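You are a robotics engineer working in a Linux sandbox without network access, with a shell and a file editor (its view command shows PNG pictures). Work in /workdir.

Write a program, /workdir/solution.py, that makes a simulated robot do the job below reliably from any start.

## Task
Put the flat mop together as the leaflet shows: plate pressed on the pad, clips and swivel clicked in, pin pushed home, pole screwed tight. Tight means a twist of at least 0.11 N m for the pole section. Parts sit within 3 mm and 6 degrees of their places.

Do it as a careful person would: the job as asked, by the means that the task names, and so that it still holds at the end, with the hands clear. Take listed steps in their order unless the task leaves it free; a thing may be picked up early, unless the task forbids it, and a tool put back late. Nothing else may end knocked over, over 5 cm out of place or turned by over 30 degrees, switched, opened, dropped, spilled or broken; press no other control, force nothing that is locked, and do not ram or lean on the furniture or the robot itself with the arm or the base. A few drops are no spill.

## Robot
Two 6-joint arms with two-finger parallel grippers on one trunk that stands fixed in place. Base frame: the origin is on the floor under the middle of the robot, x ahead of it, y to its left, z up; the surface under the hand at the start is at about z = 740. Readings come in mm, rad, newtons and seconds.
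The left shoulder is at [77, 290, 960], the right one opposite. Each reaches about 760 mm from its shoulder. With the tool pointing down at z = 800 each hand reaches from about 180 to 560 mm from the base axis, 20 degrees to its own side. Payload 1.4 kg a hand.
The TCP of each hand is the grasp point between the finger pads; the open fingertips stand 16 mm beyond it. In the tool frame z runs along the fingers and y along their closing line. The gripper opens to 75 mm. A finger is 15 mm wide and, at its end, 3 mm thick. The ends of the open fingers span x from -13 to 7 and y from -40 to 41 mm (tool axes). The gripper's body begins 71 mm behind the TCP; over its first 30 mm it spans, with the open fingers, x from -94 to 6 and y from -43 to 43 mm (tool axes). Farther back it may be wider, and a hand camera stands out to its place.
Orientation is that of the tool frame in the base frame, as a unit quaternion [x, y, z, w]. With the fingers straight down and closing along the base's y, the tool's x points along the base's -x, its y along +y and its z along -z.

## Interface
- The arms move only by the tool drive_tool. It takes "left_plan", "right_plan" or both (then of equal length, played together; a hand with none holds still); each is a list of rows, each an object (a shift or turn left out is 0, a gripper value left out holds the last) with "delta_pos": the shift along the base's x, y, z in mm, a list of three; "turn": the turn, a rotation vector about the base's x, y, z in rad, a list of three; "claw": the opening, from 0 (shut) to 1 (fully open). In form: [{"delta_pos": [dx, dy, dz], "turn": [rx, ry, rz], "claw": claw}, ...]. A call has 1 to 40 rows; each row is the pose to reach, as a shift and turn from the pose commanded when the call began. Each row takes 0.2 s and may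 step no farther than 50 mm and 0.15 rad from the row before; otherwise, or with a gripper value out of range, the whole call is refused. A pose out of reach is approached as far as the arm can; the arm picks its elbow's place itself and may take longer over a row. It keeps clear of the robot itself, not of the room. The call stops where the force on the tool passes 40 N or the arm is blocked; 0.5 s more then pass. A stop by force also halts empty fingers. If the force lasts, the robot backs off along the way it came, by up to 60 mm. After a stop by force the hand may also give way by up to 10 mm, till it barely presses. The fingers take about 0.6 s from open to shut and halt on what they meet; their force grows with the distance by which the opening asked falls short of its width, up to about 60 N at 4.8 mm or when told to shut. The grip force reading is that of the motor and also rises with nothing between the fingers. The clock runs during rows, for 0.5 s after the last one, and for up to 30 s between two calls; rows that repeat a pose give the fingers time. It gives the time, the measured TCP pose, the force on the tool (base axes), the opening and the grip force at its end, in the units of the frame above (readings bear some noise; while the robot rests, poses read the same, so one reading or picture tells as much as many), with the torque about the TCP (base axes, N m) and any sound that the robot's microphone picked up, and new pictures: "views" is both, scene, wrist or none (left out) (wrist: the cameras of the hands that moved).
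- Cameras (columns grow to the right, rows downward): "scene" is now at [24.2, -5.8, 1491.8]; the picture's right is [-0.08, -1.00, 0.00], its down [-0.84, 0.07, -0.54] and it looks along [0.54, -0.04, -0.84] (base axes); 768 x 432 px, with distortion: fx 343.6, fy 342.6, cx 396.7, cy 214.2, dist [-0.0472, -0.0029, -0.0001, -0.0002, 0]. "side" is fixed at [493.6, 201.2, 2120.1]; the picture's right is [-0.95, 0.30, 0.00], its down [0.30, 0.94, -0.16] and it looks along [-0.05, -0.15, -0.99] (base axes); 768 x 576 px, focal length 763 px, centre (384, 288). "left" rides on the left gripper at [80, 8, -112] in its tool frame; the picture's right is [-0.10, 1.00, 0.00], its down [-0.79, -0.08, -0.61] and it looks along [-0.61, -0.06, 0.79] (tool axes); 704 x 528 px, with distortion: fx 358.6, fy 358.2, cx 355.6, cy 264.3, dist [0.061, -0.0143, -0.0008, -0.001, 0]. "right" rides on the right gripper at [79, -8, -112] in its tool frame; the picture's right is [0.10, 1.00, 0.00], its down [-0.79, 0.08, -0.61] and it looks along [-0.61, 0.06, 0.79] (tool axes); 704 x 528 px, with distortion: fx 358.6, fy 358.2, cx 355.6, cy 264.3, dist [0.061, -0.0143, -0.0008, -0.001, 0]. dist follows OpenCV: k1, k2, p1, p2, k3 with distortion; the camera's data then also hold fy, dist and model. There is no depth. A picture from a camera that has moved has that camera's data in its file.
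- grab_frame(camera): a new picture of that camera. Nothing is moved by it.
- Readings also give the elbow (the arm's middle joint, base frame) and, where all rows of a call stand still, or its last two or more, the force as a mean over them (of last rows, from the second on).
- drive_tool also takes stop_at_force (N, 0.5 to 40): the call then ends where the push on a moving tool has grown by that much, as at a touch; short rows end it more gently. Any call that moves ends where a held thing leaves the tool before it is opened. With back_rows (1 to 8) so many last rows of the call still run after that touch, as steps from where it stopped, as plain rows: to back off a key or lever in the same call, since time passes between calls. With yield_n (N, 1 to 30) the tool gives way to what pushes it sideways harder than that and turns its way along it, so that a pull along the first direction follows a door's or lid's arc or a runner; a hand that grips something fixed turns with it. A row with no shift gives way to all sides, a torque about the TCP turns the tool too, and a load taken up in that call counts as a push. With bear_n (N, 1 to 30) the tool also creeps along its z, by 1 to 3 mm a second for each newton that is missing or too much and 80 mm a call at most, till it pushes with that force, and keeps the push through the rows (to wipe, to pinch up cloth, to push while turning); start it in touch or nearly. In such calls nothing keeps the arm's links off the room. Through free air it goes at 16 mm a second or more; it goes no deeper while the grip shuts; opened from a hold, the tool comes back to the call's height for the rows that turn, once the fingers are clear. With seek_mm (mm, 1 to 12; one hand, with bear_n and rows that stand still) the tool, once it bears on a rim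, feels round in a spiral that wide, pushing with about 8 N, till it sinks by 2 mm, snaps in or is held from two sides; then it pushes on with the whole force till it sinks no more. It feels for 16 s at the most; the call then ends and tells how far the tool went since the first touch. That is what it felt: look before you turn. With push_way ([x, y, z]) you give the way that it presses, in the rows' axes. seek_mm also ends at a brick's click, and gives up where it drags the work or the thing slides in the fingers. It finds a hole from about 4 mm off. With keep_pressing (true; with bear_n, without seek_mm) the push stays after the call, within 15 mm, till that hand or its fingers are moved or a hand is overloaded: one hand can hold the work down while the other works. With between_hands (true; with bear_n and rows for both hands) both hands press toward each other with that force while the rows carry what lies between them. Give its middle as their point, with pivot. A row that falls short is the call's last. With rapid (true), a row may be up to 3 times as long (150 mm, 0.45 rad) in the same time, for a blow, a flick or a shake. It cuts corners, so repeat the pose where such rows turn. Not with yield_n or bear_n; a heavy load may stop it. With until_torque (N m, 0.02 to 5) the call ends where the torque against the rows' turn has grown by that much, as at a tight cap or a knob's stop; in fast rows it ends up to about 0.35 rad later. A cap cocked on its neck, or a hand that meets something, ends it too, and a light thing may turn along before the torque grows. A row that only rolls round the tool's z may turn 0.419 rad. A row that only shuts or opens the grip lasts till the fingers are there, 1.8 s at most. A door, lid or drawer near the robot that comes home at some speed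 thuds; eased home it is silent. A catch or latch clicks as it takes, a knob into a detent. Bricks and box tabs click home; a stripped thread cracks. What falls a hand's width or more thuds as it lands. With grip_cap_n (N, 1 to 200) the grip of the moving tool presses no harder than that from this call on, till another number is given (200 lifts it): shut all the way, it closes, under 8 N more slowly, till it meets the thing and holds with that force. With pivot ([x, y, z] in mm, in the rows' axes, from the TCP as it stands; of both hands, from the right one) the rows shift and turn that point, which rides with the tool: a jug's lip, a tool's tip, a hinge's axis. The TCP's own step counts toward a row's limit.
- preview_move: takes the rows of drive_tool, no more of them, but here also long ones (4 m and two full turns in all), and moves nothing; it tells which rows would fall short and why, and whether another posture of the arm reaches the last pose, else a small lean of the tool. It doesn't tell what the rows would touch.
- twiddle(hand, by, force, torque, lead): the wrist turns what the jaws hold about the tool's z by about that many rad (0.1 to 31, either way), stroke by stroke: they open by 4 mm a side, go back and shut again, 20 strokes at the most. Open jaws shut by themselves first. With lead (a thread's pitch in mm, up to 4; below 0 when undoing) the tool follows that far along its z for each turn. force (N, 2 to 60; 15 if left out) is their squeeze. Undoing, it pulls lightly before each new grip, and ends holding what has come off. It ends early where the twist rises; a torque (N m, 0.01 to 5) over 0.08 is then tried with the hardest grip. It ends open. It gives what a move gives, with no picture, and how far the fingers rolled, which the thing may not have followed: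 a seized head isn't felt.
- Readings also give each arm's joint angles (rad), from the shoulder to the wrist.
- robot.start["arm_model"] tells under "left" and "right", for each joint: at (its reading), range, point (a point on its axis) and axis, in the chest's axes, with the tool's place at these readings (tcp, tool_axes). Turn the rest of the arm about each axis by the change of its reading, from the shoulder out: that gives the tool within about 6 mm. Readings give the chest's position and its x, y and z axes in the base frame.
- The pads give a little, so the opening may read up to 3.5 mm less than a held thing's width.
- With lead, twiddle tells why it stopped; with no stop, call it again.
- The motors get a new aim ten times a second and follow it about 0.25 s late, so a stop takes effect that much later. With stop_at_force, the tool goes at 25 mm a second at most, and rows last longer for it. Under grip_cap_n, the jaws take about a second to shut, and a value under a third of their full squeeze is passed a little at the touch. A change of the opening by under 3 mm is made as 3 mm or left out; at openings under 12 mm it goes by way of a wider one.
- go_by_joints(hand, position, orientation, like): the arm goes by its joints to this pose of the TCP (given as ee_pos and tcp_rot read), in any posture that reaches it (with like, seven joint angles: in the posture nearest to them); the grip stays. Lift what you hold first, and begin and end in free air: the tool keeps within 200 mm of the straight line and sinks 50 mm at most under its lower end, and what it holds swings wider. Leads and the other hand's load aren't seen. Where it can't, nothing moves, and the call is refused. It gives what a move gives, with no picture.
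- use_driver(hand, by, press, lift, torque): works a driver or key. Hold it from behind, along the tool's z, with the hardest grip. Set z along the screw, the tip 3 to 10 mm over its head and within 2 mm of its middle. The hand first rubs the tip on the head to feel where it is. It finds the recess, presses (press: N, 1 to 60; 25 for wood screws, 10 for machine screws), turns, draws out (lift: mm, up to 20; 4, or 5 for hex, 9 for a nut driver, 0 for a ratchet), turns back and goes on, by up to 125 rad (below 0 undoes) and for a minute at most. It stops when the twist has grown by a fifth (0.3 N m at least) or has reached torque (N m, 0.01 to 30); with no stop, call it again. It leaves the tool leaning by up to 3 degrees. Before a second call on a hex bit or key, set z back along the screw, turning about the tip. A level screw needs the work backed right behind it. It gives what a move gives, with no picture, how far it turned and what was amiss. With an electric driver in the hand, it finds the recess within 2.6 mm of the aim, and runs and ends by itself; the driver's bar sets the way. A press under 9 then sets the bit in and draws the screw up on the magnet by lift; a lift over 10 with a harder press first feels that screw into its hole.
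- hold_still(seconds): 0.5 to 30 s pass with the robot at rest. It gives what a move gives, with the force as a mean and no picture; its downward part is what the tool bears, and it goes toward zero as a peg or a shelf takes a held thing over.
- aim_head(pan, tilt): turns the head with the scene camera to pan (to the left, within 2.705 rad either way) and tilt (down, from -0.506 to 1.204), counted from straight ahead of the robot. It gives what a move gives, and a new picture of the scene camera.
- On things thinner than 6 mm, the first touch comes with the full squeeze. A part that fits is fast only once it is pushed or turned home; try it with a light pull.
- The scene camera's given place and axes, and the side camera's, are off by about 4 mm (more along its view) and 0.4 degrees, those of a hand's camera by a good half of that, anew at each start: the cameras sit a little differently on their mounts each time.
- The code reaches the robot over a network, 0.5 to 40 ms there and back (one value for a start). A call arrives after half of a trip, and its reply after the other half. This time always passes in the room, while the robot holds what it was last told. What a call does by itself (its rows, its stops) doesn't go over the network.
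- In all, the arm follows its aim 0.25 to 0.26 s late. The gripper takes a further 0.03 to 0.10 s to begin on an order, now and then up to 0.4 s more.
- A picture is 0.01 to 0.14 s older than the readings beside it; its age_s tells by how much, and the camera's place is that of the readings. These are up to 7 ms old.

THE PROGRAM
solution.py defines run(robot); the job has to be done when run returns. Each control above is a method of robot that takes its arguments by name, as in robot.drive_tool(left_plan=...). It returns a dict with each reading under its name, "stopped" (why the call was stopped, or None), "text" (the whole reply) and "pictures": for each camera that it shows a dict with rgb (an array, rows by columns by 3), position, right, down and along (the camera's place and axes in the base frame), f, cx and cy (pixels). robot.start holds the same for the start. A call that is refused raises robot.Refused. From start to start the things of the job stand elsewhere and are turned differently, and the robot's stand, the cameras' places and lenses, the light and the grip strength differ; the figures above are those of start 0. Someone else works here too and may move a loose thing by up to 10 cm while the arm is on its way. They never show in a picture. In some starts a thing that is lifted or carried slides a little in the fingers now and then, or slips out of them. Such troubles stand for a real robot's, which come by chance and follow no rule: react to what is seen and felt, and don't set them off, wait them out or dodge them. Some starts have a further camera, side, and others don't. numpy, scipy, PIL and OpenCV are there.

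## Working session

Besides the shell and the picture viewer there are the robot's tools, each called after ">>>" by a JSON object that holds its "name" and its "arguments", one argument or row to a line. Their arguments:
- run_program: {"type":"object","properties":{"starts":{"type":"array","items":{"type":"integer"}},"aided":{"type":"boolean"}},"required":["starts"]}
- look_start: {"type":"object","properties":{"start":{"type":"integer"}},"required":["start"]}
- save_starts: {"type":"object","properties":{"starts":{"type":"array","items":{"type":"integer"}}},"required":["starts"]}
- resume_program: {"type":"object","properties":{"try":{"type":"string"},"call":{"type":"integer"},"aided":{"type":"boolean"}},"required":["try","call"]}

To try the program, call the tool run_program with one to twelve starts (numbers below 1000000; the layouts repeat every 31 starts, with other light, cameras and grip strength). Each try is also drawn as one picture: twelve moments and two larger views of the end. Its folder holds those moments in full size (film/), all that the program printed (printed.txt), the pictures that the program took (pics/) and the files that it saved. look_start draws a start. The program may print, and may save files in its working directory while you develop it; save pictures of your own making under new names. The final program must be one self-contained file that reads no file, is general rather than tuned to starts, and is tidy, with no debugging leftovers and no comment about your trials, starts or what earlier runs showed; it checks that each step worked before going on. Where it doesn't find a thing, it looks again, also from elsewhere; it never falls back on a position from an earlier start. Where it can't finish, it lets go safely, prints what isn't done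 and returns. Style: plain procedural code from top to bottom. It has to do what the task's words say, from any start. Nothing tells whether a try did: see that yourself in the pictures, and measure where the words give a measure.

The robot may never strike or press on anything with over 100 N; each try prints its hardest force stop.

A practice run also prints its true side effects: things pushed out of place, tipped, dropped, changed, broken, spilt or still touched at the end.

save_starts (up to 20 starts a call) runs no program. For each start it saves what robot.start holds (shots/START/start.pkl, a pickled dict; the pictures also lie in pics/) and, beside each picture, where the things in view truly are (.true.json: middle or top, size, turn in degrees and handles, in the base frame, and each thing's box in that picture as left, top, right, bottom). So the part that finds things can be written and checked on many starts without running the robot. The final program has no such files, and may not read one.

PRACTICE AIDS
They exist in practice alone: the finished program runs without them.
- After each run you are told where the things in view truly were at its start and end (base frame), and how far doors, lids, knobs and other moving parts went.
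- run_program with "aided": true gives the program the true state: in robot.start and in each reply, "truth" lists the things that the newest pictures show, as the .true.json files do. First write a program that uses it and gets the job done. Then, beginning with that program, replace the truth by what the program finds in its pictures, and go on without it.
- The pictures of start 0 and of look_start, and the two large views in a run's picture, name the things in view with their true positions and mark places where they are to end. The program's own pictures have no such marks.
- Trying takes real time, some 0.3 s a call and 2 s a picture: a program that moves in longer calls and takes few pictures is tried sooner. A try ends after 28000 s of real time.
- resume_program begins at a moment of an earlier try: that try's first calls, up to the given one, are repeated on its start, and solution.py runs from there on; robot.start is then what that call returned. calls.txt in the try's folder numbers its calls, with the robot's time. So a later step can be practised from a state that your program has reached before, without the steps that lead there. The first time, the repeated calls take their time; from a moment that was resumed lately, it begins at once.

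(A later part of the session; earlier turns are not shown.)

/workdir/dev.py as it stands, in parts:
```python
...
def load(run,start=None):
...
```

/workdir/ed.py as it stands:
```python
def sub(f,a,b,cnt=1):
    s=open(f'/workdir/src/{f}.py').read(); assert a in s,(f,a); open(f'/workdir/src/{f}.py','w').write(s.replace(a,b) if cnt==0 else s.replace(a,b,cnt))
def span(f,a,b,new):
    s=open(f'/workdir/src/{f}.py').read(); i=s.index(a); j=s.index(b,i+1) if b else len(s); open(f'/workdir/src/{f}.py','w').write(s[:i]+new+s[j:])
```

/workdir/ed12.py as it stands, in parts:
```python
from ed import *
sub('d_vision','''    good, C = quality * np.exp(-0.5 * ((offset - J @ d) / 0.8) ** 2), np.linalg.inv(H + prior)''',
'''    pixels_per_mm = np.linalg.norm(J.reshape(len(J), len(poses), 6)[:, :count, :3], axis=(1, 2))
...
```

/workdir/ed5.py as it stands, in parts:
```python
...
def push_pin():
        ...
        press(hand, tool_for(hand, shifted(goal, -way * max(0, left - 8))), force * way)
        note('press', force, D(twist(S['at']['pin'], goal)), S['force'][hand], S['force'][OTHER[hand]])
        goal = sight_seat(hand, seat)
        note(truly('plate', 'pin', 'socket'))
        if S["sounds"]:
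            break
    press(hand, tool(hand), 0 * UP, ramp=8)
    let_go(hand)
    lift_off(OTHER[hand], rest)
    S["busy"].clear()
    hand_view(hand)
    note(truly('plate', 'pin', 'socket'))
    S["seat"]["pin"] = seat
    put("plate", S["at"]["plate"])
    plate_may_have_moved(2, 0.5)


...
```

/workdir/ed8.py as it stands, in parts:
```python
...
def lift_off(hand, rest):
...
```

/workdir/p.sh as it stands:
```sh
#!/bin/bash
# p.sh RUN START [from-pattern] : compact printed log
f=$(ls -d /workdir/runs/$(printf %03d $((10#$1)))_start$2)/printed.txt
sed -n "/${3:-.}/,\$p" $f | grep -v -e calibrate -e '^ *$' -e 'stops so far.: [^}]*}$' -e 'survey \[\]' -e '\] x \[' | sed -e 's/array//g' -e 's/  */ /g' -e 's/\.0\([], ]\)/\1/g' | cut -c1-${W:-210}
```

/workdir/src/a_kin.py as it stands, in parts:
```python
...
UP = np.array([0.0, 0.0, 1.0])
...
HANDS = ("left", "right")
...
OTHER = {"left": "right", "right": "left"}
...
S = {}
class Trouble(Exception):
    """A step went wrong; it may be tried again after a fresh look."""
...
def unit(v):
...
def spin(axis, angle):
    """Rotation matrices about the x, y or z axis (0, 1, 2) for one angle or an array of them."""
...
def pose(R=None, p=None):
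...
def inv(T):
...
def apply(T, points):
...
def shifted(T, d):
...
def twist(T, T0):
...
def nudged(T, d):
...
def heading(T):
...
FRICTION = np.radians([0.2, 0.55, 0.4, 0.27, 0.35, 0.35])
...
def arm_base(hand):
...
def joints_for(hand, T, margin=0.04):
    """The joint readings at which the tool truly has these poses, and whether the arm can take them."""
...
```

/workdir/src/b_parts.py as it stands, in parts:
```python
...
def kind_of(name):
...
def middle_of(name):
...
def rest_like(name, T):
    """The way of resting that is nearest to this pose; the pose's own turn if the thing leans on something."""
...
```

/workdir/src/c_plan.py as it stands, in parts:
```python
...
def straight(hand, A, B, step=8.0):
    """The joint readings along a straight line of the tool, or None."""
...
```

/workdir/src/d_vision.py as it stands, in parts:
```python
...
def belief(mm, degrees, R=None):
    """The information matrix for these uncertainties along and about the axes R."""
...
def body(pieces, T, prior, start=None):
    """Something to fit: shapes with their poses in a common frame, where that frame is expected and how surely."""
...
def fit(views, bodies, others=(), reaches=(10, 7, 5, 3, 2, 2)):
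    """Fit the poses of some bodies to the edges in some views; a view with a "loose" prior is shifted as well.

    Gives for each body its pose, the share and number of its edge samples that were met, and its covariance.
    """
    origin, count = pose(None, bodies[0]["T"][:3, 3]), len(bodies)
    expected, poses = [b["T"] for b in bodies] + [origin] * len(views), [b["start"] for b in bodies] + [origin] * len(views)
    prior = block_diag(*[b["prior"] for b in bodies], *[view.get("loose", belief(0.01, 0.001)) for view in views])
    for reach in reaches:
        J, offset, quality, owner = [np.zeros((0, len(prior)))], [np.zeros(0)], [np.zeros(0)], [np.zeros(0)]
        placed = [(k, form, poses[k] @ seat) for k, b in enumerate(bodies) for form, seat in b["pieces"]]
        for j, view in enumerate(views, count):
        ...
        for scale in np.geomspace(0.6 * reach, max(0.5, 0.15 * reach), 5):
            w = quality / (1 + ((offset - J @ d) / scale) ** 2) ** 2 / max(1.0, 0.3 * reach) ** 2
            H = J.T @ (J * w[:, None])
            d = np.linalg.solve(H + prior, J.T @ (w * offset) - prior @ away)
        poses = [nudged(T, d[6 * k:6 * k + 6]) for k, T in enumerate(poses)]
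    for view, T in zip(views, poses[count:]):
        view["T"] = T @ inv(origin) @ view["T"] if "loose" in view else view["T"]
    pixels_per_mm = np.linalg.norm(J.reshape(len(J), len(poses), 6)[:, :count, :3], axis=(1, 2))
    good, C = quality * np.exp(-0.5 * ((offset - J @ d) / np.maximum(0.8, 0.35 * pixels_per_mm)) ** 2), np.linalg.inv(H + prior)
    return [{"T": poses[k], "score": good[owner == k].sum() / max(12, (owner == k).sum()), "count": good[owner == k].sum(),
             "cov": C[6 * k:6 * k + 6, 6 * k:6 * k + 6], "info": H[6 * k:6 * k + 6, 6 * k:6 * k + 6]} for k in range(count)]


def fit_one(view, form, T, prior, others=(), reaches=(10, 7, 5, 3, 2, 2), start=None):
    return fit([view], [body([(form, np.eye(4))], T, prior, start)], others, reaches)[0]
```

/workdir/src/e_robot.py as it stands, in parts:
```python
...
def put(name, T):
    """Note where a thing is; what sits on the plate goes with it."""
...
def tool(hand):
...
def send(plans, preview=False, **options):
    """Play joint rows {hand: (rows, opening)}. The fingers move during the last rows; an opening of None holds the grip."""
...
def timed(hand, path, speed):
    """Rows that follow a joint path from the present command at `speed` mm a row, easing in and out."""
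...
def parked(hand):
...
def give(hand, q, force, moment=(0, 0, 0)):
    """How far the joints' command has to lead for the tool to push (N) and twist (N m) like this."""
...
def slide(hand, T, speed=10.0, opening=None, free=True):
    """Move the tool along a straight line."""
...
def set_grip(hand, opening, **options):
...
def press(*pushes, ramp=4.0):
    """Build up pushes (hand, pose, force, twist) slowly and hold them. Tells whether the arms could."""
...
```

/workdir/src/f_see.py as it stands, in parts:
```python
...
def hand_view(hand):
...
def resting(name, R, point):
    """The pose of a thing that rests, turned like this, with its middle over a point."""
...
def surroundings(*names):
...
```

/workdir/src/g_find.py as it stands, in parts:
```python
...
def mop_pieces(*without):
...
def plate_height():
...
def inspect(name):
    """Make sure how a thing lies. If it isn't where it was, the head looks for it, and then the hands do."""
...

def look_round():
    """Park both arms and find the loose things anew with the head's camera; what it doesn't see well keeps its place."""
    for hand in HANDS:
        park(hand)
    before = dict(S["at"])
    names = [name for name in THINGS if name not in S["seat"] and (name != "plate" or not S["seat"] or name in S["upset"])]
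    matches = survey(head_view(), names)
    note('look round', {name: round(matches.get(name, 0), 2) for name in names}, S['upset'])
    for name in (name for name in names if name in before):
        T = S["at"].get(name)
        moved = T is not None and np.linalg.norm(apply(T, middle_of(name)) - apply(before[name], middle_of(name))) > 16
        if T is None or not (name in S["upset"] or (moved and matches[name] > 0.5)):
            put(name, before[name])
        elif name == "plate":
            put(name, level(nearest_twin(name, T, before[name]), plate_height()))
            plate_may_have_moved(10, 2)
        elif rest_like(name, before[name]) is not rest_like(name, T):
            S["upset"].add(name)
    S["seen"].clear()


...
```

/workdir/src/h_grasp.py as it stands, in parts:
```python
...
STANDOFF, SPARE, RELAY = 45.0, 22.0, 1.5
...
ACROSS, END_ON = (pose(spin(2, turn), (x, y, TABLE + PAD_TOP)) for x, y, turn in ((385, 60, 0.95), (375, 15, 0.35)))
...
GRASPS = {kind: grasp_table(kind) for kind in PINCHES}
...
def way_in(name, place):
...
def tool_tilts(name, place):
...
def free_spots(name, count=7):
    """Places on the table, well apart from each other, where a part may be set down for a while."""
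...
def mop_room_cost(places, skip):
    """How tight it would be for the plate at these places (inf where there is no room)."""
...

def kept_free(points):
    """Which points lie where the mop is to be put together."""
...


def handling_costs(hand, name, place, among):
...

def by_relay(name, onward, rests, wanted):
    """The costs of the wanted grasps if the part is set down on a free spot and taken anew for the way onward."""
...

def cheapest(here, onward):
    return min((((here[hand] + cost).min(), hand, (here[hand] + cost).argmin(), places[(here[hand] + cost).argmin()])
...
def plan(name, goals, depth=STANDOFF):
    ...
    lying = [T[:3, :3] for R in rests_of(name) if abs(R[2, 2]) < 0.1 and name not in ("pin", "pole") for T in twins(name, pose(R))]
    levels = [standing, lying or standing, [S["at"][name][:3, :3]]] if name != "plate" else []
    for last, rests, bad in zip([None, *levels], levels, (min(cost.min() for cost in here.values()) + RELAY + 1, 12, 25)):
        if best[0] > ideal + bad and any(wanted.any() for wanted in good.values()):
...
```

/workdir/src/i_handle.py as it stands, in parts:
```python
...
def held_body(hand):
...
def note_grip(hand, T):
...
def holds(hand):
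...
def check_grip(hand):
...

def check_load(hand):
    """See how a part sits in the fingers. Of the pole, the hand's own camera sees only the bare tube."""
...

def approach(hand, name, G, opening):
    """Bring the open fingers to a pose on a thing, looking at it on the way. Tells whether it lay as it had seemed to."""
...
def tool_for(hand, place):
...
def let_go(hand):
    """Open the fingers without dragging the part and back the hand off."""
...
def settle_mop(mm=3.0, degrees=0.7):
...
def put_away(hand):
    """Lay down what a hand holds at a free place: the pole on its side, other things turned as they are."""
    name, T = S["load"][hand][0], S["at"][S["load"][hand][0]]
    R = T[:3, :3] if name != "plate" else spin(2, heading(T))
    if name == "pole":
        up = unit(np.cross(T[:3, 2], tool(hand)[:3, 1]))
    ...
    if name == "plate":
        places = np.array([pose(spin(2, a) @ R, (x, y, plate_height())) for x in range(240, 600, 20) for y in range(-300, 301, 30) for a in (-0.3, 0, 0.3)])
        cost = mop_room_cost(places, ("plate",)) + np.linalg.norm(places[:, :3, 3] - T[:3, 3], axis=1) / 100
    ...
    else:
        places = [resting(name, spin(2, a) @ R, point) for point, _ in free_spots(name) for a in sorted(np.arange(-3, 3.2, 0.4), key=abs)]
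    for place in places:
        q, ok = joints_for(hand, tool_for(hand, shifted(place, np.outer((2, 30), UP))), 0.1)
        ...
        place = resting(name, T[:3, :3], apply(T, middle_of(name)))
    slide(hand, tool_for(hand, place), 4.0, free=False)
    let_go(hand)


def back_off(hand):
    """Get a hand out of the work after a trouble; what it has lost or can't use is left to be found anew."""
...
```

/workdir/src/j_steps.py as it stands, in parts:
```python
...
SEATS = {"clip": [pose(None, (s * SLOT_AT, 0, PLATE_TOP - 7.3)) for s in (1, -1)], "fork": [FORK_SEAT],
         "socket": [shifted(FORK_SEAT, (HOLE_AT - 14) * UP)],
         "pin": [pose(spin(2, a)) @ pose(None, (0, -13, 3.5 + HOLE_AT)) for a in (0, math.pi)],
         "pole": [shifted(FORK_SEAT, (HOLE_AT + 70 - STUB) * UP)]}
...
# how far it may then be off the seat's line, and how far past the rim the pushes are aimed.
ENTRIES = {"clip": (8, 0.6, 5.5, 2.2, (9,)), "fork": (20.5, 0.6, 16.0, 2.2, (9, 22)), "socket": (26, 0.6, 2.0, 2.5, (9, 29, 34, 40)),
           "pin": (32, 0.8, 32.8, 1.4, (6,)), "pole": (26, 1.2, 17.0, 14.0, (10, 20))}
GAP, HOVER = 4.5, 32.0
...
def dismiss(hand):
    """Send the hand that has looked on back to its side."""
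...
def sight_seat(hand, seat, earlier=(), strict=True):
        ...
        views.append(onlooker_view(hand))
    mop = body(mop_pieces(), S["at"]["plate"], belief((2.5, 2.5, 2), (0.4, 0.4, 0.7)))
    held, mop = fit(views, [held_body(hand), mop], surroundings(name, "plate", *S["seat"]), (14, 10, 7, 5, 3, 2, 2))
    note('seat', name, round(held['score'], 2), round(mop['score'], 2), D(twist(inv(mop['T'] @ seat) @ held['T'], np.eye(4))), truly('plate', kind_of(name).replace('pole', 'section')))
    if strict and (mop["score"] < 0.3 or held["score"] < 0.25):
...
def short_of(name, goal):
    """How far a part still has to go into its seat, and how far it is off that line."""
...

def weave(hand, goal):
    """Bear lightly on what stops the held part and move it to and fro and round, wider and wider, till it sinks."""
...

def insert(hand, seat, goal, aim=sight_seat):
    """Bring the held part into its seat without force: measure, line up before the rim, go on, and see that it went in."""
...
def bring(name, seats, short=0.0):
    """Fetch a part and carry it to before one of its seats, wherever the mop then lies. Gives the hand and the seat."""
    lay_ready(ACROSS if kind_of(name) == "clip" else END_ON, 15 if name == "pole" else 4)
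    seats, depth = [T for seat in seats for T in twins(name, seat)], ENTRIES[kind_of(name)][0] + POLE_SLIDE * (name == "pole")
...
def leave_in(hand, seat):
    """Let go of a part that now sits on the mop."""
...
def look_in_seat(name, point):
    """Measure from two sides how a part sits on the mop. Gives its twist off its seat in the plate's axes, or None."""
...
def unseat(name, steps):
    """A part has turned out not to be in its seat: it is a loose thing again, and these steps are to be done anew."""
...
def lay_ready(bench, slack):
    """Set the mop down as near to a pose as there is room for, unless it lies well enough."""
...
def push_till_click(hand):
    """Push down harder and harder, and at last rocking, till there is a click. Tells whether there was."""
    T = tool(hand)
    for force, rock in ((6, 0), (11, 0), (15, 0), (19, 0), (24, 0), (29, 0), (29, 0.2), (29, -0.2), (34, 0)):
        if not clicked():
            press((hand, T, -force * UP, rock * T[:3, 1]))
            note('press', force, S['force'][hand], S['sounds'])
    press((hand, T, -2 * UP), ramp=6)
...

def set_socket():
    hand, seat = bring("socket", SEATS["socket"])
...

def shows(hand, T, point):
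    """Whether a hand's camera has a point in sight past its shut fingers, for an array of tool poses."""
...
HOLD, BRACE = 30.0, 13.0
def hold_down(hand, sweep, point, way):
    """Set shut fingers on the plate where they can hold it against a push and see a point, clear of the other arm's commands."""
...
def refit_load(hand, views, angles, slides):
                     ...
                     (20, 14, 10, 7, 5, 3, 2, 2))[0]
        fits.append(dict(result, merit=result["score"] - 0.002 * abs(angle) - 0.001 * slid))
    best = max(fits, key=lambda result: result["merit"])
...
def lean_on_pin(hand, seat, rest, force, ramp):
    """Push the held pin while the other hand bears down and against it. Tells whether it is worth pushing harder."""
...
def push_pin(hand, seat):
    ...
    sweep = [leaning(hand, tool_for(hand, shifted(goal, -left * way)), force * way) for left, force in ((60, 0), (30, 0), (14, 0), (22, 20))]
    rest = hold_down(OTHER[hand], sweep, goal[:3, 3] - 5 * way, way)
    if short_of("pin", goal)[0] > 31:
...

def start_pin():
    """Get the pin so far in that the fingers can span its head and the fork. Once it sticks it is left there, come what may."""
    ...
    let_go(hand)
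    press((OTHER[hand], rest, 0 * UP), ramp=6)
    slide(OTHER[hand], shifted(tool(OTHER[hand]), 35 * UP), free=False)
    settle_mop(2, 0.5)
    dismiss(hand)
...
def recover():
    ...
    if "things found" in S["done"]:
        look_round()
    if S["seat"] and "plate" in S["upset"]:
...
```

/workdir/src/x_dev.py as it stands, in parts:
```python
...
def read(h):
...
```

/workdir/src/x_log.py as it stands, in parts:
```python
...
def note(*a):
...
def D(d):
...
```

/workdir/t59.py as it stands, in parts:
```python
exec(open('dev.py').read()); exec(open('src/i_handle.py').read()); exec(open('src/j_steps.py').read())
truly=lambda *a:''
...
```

```bash
cd /workdir; W=180 ./p.sh 38 9 | tail -42 | head -30; grep -n "Q_LOW\|Q_HIGH" src/a_kin.py | head; sed -n '/^def joints_for/,/^def /p' src/a_kin.py; sed -n '/^def twist/,/^def /p;/^def turned/,/^def /p;/^def frame/,/^def /p;/^def level/,/^def /p' src/a_kin.py
```

```text
[605 t=1121] seat pin 0.9 0.59 [ -0.24 -27.48 0.07 2.5 -0.08 0.02] <plate [395, 76, 761] -150 0> <pin [413, 46, 790] 30 1>
[605 t=1121] press 9 [ 4.5 -8. 0.8] [-1.2 5.7 24.4]
[609 t=1123] seat pin 0.93 0.6 [ 0.06 -22.01 0.65 3.03 0.16 0.08] <plate [395, 76, 761] -150 0> <pin [410, 50, 790] 30 2>
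[609 t=1123] press 11 [ 4.3 -8.5 0.3] [-4.1 7.5 26.4]
[613 t=1124] seat pin 0.93 0.6 [ -0.01 -10.46 0.56 3.73 -0.43 0.27] <plate [395, 76, 761] -150 0> <pin [404, 60, 791] 30 2>
[613 t=1124] press 13 [ 6.6 -8.1 -0.4] [-3. 7.4 29.6]
[617 t=1126] seat pin 0.93 0.6 [ -0.14 -10.31 0.91 2.7 -0.36 -0.24] <plate [395, 76, 761] -150 0> <pin [404, 60, 791] 30 1>
[617 t=1126] press 1 [ 1.4 -1.9 0.4] [ 0.5 1.7 13.5]
[632 t=1162] in seat pin 2 0.93 59 [-0.48 -0.47 -0.53 2.3 0.14 0.57] <plate [395, 76, 761] -150 0> <pin [404, 60, 791] 30 2>
[637 t=1174] at grasp [-1.72 0.02 0.95 0.26 -0.21 -0.21]
[638 t=1180] cap 14 54.7 ['snap']
[639 t=1181] cap 22 48.3 ['snap']
[640 t=1182] cap 30 47.4 ['snap']
[641 t=1183] cap 42 47 ['snap']
[647 t=1196] in seat pin 2 0.94 60 [-0.45 -0.9 -0.45 0.8 0.11 -0.39] <plate [397, 74, 761] -149 0> <pin [401, 67, 791] 30 1>
[647 t=1196] STEP pole stood in the socket
[652 t=1209] spot pole (0.82, 79, 9, ([-2.74, -5.3 , -1.86, -0.91, 0.44, 0.09]))
[652 t=1209] plan pole right final 21.6 tilts [59.66 60. ] [399.48 75.48 835.5 ]
[654 t=1213] spot pole (0.79, 39, 9, ([ 0.94, 0.1 , -2.09, 0.01, 0.13, -0.05]))
[656 t=1221] at grasp [-0.17 -0.3 -2.29 0.12 0.41 0.4 ]
[658 t=1224] route 852 15 100 2
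[665 t=1240] refit pole 2 0.76 73 [-1.96 -2.5 3.7 -0.65 0.6 -0.56] <pin [401, 67, 791] 30 1> <section [397, 73, 1063] 8 1>
[667 t=1240] seat pole 0.74 0.7 [-4.9 -1.46 96.11 0.39 1.26 0.29] <plate [397, 74, 761] -149 0> <section [397, 73, 1063] 8 1>
[673 t=1254] refit pole 2 0.99 15 [ -2.5 3.5 -59.33 1.2 0.5 -0.11] <pin [401, 67, 791] 30 1> <section [396, 74, 998] 9 1>
[675 t=1254] seat pole 0.53 0.71 [ 0.3 1.71 -29.39 0.87 -0.28 0.78] <plate [397, 74, 761] -149 0> <section [396, 74, 998] 9 1>
[677 t=1260] stroke 0 [ 1.57 -2.61 24.26]
[679 t=1264] stroke 1 [ 0.47 -0.17 28.09]
[681 t=1267] went on [-1.07 -1.41 14.96]
[683 t=1267] seat pole 0.02 0.69 [-1.71 1.91 14.95 0.29 0.28 0.54] <plate [397, 74, 761] -149 0> <section [394, 74, 1041] 8 1>
[683 t=1267] TROUBLE the pole or the mop isn't where it should be
120:Q_LOW = np.array([-1.9, -1.2, 0.25, -1.536, 0.3, -2.059])
121:Q_HIGH = np.array([1.75, 1.9, 2.85, 1.536, 2.84, 2.059])
192:    return q, ok & (q > Q_LOW + margin).all(-1) & (q < Q_HIGH - margin).all(-1) & (q[..., 2] > 0.45)
def joints_for(hand, T, margin=0.04):
    """The joint readings at which the tool truly has these poses, and whether the arm can take them."""
    c = calibration(hand)
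    true, ok = nominal_joints(hand, inv(base_error(hand, c)) @ T)
    q = true - joint_error(true - joint_error(true, c), c)
    return q, ok & (q > Q_LOW + margin).all(-1) & (q < Q_HIGH - margin).all(-1) & (q[..., 2] > 0.45)


def tip_slopes(hand, q):
def turned(T, v, about):
    R = rot(v)
    return pose(R @ T[:3, :3], about + R @ (T[:3, 3] - about))


def twist(T, T0):
def twist(T, T0):
    return np.r_[T[:3, 3] - T0[:3, 3], rotvec(T[:3, :3] @ T0[:3, :3].T)]


def nudged(T, d):
def level(T, z):
    return pose(spin(2, heading(T)), (T[0, 3], T[1, 3], z))


def wrap(a, period=2 * math.pi):
def frame(z, y):
    z = unit(z)
    x = unit(np.cross(y, z))
    return np.column_stack([x, np.cross(z, x), z])


# ---------------------------------------------------------------- arm kinematics
# An arm's calibration: base shift (0-2, mm), base lean (3-4), joint offsets (5-10), and the sag of the
# shoulder, elbow and wrist (11-13).

SHOULDER_OUT, UPPER_ARM, WRIST_DROP = 20.0, 264.0, 74.0
FOREARM, FOREARM_ANGLE = math.hypot(245, 60), math.atan2(60, 245)
WRIST_TO_TCP = np.array([44.0, 0.0, 166.3])
TOOL_DOWN = np.diag([-1.0, 1.0, -1.0])
Q_LOW = np.array([-1.9, -1.2, 0.25, -1.536, 0.3, -2.059])
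Q_HIGH = np.array([1.75, 1.9, 2.85, 1.536, 2.84, 2.059])
STIFFNESS = np.array([80.0, 80.0, 80.0, 10.0, 10.0, 10.0])
FRICTION = np.radians([0.2, 0.55, 0.4, 0.27, 0.35, 0.35])
MOST_LEAD = (128.0, 0.345)


def arm_base(hand):
```

```bash
cd /workdir; W=160 ./p.sh 38 9 | tail -13 | head -6; cat > t70.py <<'E'
exec(open('dev.py').read())
L=load(38,9)
for i in (680,682,683,684,685,686,687,688):
    if i<len(L):
        e=L[i]; print(i,list(e.keys())[:8]); 
        if 'S' in e: print(np.degrees(e['S']['q']['right']).round(1), np.degrees(e['S']['cmd']['right']).round(1))
E
python3 t70.py | head -30
```

```text
[683 t=1267] TROUBLE the pole or the mop isn't where it should be
[689 t=1272] TROUBLE no straight way for the right arm
[695 t=1277] TROUBLE no straight way for the right arm
[701 t=1282] TROUBLE no straight way for the right arm
[707 t=1287] TROUBLE no straight way for the right arm
[713 t=1292] TROUBLE no straight way for the right arm
680 ['stopped', 'every row is in reach', 'truth', 'pictures', 'call', 'kw', 'S']
[ 34.2  34.7  45.2  66.7  35.1 -54.7] [ 34.5  31.1  49.2  62.8  35.4 -52.4]
682 ['stopped', 'taken', 'truth', 'pictures', 'call', 'kw', 'S']
[ 34.2  32.4  52.2  62.1  35.2 -54.7] [ 34.5  29.3  55.7  58.2  35.4 -52.4]
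683 ['stopped', 'taken', 'truth', 'pictures', 'call', 'kw', 'S']
[ 34.2  32.4  52.2  62.1  35.2 -54.7] [ 34.5  29.3  55.7  58.2  35.4 -52.4]
684 ['stopped', 'every row is in reach', 'truth', 'pictures', 'call', 'kw', 'S']
[ 34.2  32.4  52.2  62.1  35.2 -54.7] [ 34.5  29.3  55.7  58.2  35.4 -52.4]
685 ['stopped', 'time', 'left_ee_pos', 'left_tcp_rot', 'left_contact_force', 'left_mean force', 'left_wrist_torque', 'left_opening']
[ 34.2  32.4  52.2  62.1  35.2 -54.7] [ 34.5  29.3  55.7  58.2  35.4 -52.4]
686 ['stopped', 'time', 'left_ee_pos', 'left_tcp_rot', 'left_contact_force', 'left_mean force', 'left_wrist_torque', 'left_opening']
[ 34.2  32.5  52.2  62.1  35.2 -54.7] [ 34.5  29.3  55.7  58.2  35.4 -52.4]
687 ['stopped', 'time', 'left_ee_pos', 'left_tcp_rot', 'left_contact_force', 'left_wrist_torque', 'left_opening', 'left_finger_force']
[ 34.2  32.5  52.2  62.1  35.2 -54.7] [ 34.5  29.3  55.7  58.2  35.4 -52.4]
688 ['stopped', 'every row is in reach', 'truth', 'pictures', 'call', 'kw', 'S']
[ 34.2  32.4  52.2  62.1  35.2 -54.7] [ 34.5  29.3  55.7  58.2  35.4 -52.4]
```

```bash
cd /workdir; rm -rf src_bak5; cp -r src src_bak5; cat > e100.py <<'E'
from ed import *
# evidence
sub('d_vision','''    Gives for each body its pose, the share and number of its edge samples that were met, and its covariance.''',
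'''    Gives for each body its pose, the share and number of its edge samples that were met, that number less a part of those missed,
    and what the views tell about the pose.''')
span('d_vision','    good, C = quality','def fit_one','''    good = quality * np.exp(-0.5 * ((offset - J @ d) / np.maximum(0.8, 0.35 * pixels_per_mm)) ** 2)
    return [{"T": poses[k], "score": good[owner == k].sum() / max(12, (owner == k).sum()), "count": good[owner == k].sum(),
             "evidence": (1.4 * good[owner == k] - 0.4).sum(), "info": H[6 * k:6 * k + 6, 6 * k:6 * k + 6]} for k in range(count)]


''')
# load
span('i_handle','def check_load','def approach','''def fit_load(hand, views):
    """Fit a held part; if it doesn't sit as it did, also from where it may have slid or turned to."""
    name, held = S["load"][hand][0], held_body(hand)
    others = surroundings(name, *(S["seat"] if name == "plate" else ()))
    result = fit([dict(view) for view in views], [held], others, (14, 10, 7, 5, 3, 2, 2))[0]
    if doubtful(result, held["T"], 0.55):
        starts = [shifted(held["T"], -slid * UP) for slid in (-6, 5, 10, 16)]
        starts += [nudged(held["T"], d) for d in S["rng"].multivariate_normal(np.zeros(6), 8 * np.linalg.inv(held["prior"]), 8)]
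        for start in starts:
            again = fit([dict(view) for view in views], [dict(held, prior=held["prior"] / 16, start=start)], others, (20, 14, 10, 7, 5, 3, 2, 2))[0]
            result = again if again["evidence"] > result["evidence"] + 0.1 * again["count"] + 1 else result
    note('load', name, round(result['score'], 2), round(result['count']), D(twist(inv(tool(hand)) @ result['T'], S['load'][hand][1])))
    return result


def doubtful(result, expected, least):
    d = twist(result["T"], expected)
    return result["score"] < least or np.linalg.norm(d[:3]) > 3 or np.linalg.norm(d[3:]) > 0.05


def check_load(hand):
    """See how a part sits in the fingers. Of the pole, the hand's own camera sees only the bare tube."""
    check_grip(hand)
    if S["load"][hand][0] != "pole":
        result = fit_load(hand, [hand_view(hand)])
        if result["score"] < 0.3:
            raise Trouble(f"the {kind_of(S['load'][hand][0])} doesn't sit well in the fingers")
        note_grip(hand, result["T"])


''')
span('i_handle','def back_off',None,'''def get_clear(hand, shifts):
    """Make the first of these shifts that the arm can make."""
    for shift in shifts:
        if straight(hand, tool(hand), shifted(tool(hand), shift), 10.0) is not None:
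            return slide(hand, shifted(tool(hand), shift), free=False)


def back_off(hand):
    """Get a hand out of the work after a trouble; what it has lost or can't use is left to be found anew."""
    if parked(hand):
        return
    press((hand, tool(hand), 0 * UP), ramp=8)
    inward = unit((arm_base(hand) - tool(hand)[:3, 3]) * (1, 1, 0))
    if S["load"][hand]:
        name = S["load"][hand][0]
        S["upset"].add(name)
        if holds(hand):
            get_clear(hand, [32 * UP, 20 * UP, 28 * UP + 15 * inward, 28 * UP - 15 * inward])
            put_away(hand)
        S["load"][hand] = None
        if name == "plate":
            settle_mop(30, 10)
        else:
            put(name, resting(name, rest_like(name, S["at"][name]), apply(S["at"][name], middle_of(name))))
    set_grip(hand, min(75.0, S["opening"][hand] + 18 * (S["opening"][hand] > 3)), grip_cap_n=200)
    get_clear(hand, [40 * unit(way) for way in (-tool(hand)[:3, 2], UP, UP + inward, UP - inward, inward, -inward)])
''')
sub('i_handle','''    slide(hand, tool_for(hand, place), 4.0, free=False)
    let_go(hand)''','''    if straight(hand, tool(hand), tool_for(hand, place), 4.0) is not None:
        slide(hand, tool_for(hand, place), 4.0, free=False)
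    let_go(hand)''')
sub('i_handle','''    T = tool(hand)
    slide(hand, shifted(T, -STANDOFF * T[:3, 2]))


def settle''','''    get_clear(hand, [-STANDOFF * tool(hand)[:3, 2], -25 * tool(hand)[:3, 2], 30 * UP])


def settle''')
span('i_handle','''        places = np.array([pose(spin(2, a) @ R, (x, y, plate_height()))''','''    else:
        places = [resting''','''        places = plate_places(heading(T) + np.array([-0.3, 0, 0.3]), lambda points: np.linalg.norm(points - T[:3, 3], axis=1) / 100)[0]
''')
sub('i_handle','''    R = T[:3, :3] if name != "plate" else spin(2, heading(T))
''','''    R = T[:3, :3]
''')
# relay
sub('h_grasp','def kept_free','''def plate_places(headings, cost_at):
    """Places where there is room to lay the plate down, the best first, and their costs."""
    places = np.array([pose(spin(2, a), (x, y, plate_height())) for x in range(240, 600, 20) for y in range(-300, 301, 30) for a in headings])
    cost = mop_room_cost(places, ("plate",)) + cost_at(places[:, :3, 3])
    order = np.argsort(cost)[:np.isfinite(cost).sum()]
    return places[order], cost[order]


def kept_free''')
span('h_grasp','def by_relay','def cheapest','''def relay_places(name, rests):
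    """Places where a part may be set down for a while, with their costs."""
    if name == "plate":
        places, cost = plate_places(np.arange(0, 2 * math.pi, math.pi / 6),
                                    lambda points: np.abs(points[:, 0] - 380) / 100 + S["rng"].uniform(0, 8, len(points)))
        return zip(places[:70], cost)
    turns = [spin(2, yaw) @ R for R in rests for yaw in np.arange(0, 2 * math.pi, math.pi / (2 if name == "socket" and R[2, 2] > 0.9 else 6))]
    return [(resting(name, R, point), cost) for point, cost in free_spots(name) for R in turns]


def by_relay(name, onward, rests, wanted):
    """The costs of the wanted grasps if the part is set down on a free spot and taken anew for the way onward."""
    carry = GRASPS[kind_of(name)]["carry"]
    result = {hand: (np.full(len(carry), np.inf), np.tile(np.eye(4), (len(carry), 1, 1))) for hand in HANDS}
    for place, spot_cost in relay_places(name, rests):
        from_above = tool_tilts(name, place) < 1.2
        then = min((cost + carry + handling_costs(hand, name, place, cost < cost[from_above].min(initial=np.inf) + 3)).min()
                   for hand, (cost, _) in onward.items()) if onward else 0.0
        for hand in HANDS:
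            cost, places = result[hand]
            least = then + 0.5 * spot_cost + RELAY
            total = least + handling_costs(hand, name, place, wanted[hand] & (least < cost))
            places[total < cost] = place
            np.minimum(cost, total, out=cost)
    return result


''')
sub('h_grasp','''    levels = [standing, lying or standing, [S["at"][name][:3, :3]]] if name != "plate" else []
    for last, rests, bad in zip([None, *levels], levels, (min(cost.min() for cost in here.values()) + RELAY + 1, 12, 25)):''',
'''    levels = [standing, lying or standing, [S["at"][name][:3, :3]]] if name != "plate" else [standing]
    first = min(cost.min() for cost in here.values()) + RELAY + (12 if name == "plate" else 1)
    for last, rests, bad in zip([None, *levels], levels, (first, 12, 25)):''')
# look round
sub('g_find','def look_round():','def look_round(least):')
sub('g_find','not (name in S["upset"] or (moved and matches[name] > 0.5))','matches[name] < (least if name in S["upset"] else 0.5 if moved else np.inf)')
sub('g_find','            look_round()','            look_round(0.0)')
sub('j_steps','        look_round()','        look_round(0.35)')
# sight_seat
span('j_steps','''    mop = body(mop_pieces(), S["at"]["plate"], belief((2.5''','''    note('seat', name''','''    lying = body(mop_pieces(), S["at"]["plate"], belief((2.5, 2.5, 2), (0.4, 0.4, 0.7)))
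    for again in (False, True):
        held, mop = fit([dict(view) for view in views], [held_body(hand), lying], surroundings(name, "plate", *S["seat"]), (14, 10, 7, 5, 3, 2, 2))
        if again or name == "pole" or not doubtful(held, S["at"][name], 0.45):
            break
        note_grip(hand, fit_load(hand, views)["T"])
''')
sub('j_steps','merit=result["score"] - 0.002 * abs(angle) - 0.001 * slid','merit=result["evidence"] - result["count"] * (0.003 * abs(angle) + 0.0015 * slid)')
sub('j_steps','"socket": (26, 0.6, 2.0, 2.5,','"socket": (26, 0.6, 3.0, 4.0,')
sub('j_steps','"pin": (32, 0.8, 32.8, 1.4, (6,))','"pin": (32, 0.8, 35.0, 2.3, (6,))')
span('j_steps','def weave','def insert','''def weave(hand, goal, force=3.5, sizes=((1.5, 3), (3, 6), (4.5, 9))):
    """Bear on what stops the held part and move it to and fro and round, wider and wider, till it sinks."""
    name, t = S["load"][hand][0], np.linspace(0, 2 * math.pi, 37)[:, None]
    way = way_in(name, goal)
    start = shifted(goal, -short_of(name, goal)[0] * way)
    across = goal[:3, 0] if name != "pin" else UP
    for a, b in sizes:
        sway = start[:3, 3] + a * np.sin(2 * t) * across + b * np.sin(3 * t) * np.cross(across, way)
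        q, ok = joints_for(hand, tool_for(hand, pose(spin(2, 0.07 * np.sin(t[:, 0]) * way[2]) @ start[:3, :3], sway)), 0.0)
        if not ok.all() or short_of(name, start)[0] < -3:
            break
        lead = give(hand, q[0], force * way) + 0.8 * FRICTION * np.sign(np.diff(q, axis=0))
        send({hand: (np.vstack([timed(hand, q[:1] + lead[0], 9.0), q[2:] + lead[1:]]), None)})
        note('weave', b, (S['at'][name] - goal)[:3, 3], S['force'][hand])


''')
sub('j_steps','''    lay_ready(ACROSS if kind_of''','''    if name in S["upset"]:
        inspect(name)
    lay_ready(ACROSS if kind_of''')
span('j_steps','def set_socket','def shows','''def socket_sits():
    off = look_in_seat("socket", 45 * UP)
    return off is not None and np.linalg.norm(off[:3] + np.cross(off[3:], 55 * UP)) < 5.5 and np.linalg.norm(off[3:5]) < 0.15


def check_socket():
    if not socket_sits():
        unseat("socket", ("socket set in the fork",))


def set_socket():
    """Stand the socket in the fork, unless it has slipped into it already."""
    before = S["at"]["socket"]
    if "socket" in S["upset"] and np.linalg.norm((before - S["at"]["plate"])[:2, 3]) < 60:
        S["seat"]["socket"] = SEATS["socket"][0]
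        put("plate", S["at"]["plate"])
        if socket_sits():
            return S["upset"].discard("socket")
        del S["seat"]["socket"]
        put("socket", before)
    hand, seat = bring("socket", SEATS["socket"])
    insert(hand, seat, S["at"]["plate"] @ seat)
    dismiss(hand)
    leave_in(hand, seat)
    check_socket()


''')
# pin
span('j_steps','''    rest = hold_down(OTHER[hand], sweep, goal''','def start_pin','''    rest = hold_down(OTHER[hand], plate_hold(OTHER[hand], sweep, goal[:3, 3] - 5 * way, -HOLD * UP - BRACE * way))
    for number in range(4):
        if short_of("pin", goal)[0] > 31 or number:
            goal = insert(hand, seat, goal)
        if number:
            lean_on_pin(hand, seat, rest, 7, 8)
            weave(hand, goal, 7.0, ((2, 2), (3.5, 3.5)))
        for force in range(7 if number else 5, 25, 2):
            if not lean_on_pin(hand, seat, rest, force, 4):
                break
        lean_on_pin(hand, seat, rest, 1, 8)
        goal = S["at"]["plate"] @ seat
        if short_of("pin", goal)[0] < 28.5:
            break
    return rest


''')
sub('j_steps','''    press((OTHER[hand], rest, 0 * UP), ramp=6)
    slide(OTHER[hand], shifted(tool(OTHER[hand]), 35 * UP), free=False)
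''','''    lift_off(OTHER[hand], rest)
''')
E
PYTHONPATH=. python3 e100.py; grep -n '"cov"\|\["cov"\]' src/*.py | head; sed -n '/^def tip_slopes/,/^def jacobian/p' src/a_kin.py | head -50; sed -n '/^def bearable/,/^def /p;/^def softness/,/^def /p' src/a_kin.py; sed -n '/^def spin/,/^def /p;/^def shifted/,/^def /p;/^def pose/,/^def /p' src/a_kin.py
```

```text
def tip_slopes(hand, q):
    return (chain(hand, q[:, None] + 1e-4 * np.eye(6))[4][..., :3, 3] - chain(hand, q[:, None])[4][..., :3, 3]) / 1e-4


def softness(hand, q, way):
    """How many mm the tool gives along a way for each newton, for an array of joint readings."""
    return ((tip_slopes(hand, q) @ way) ** 2 / STIFFNESS).sum(1) / 1000


def bearable(hand, q, force):
    """The share of a force that the arm can bring in these postures before its command leads too far."""
    A, B = chain(hand, q)[4], chain(hand, q + tip_slopes(hand, q) @ force / STIFFNESS / 1000)[4]
    turn = np.arccos(np.clip((np.einsum("nij,nij->n", A[:, :3, :3], B[:, :3, :3]) - 1) / 2, -1, 1))
    return 1 / np.maximum(1, np.maximum(np.linalg.norm(A[:, :3, 3] - B[:, :3, 3], axis=1) / MOST_LEAD[0], turn / MOST_LEAD[1]))


def jacobian(hand, q):
def softness(hand, q, way):
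    """How many mm the tool gives along a way for each newton, for an array of joint readings."""
    return ((tip_slopes(hand, q) @ way) ** 2 / STIFFNESS).sum(1) / 1000


def bearable(hand, q, force):
def bearable(hand, q, force):
    """The share of a force that the arm can bring in these postures before its command leads too far."""
    A, B = chain(hand, q)[4], chain(hand, q + tip_slopes(hand, q) @ force / STIFFNESS / 1000)[4]
    turn = np.arccos(np.clip((np.einsum("nij,nij->n", A[:, :3, :3], B[:, :3, :3]) - 1) / 2, -1, 1))
    return 1 / np.maximum(1, np.maximum(np.linalg.norm(A[:, :3, 3] - B[:, :3, 3], axis=1) / MOST_LEAD[0], turn / MOST_LEAD[1]))


def jacobian(hand, q):
def spin(axis, angle):
    """Rotation matrices about the x, y or z axis (0, 1, 2) for one angle or an array of them."""
    angle = np.asarray(angle, float)
    i, j = (axis + 1) % 3, (axis + 2) % 3
    R = np.zeros(angle.shape + (3, 3))
    R[..., axis, axis] = 1
    R[..., i, i] = R[..., j, j] = np.cos(angle)
    R[..., j, i] = np.sin(angle)
    R[..., i, j] = -R[..., j, i]
    return R


def pose(R=None, p=None):
def pose(R=None, p=None):
    R, p = np.eye(3) if R is None else np.asarray(R), np.zeros(3) if p is None else np.asarray(p)
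    T = np.zeros(np.broadcast_shapes(R.shape[:-2], p.shape[:-1]) + (4, 4))
    T[..., :3, :3], T[..., :3, 3], T[..., 3, 3] = R, p, 1
    return T


def inv(T):
def shifted(T, d):
    return pose(T[..., :3, :3], T[..., :3, 3] + d)


def turned(T, v, about):
```

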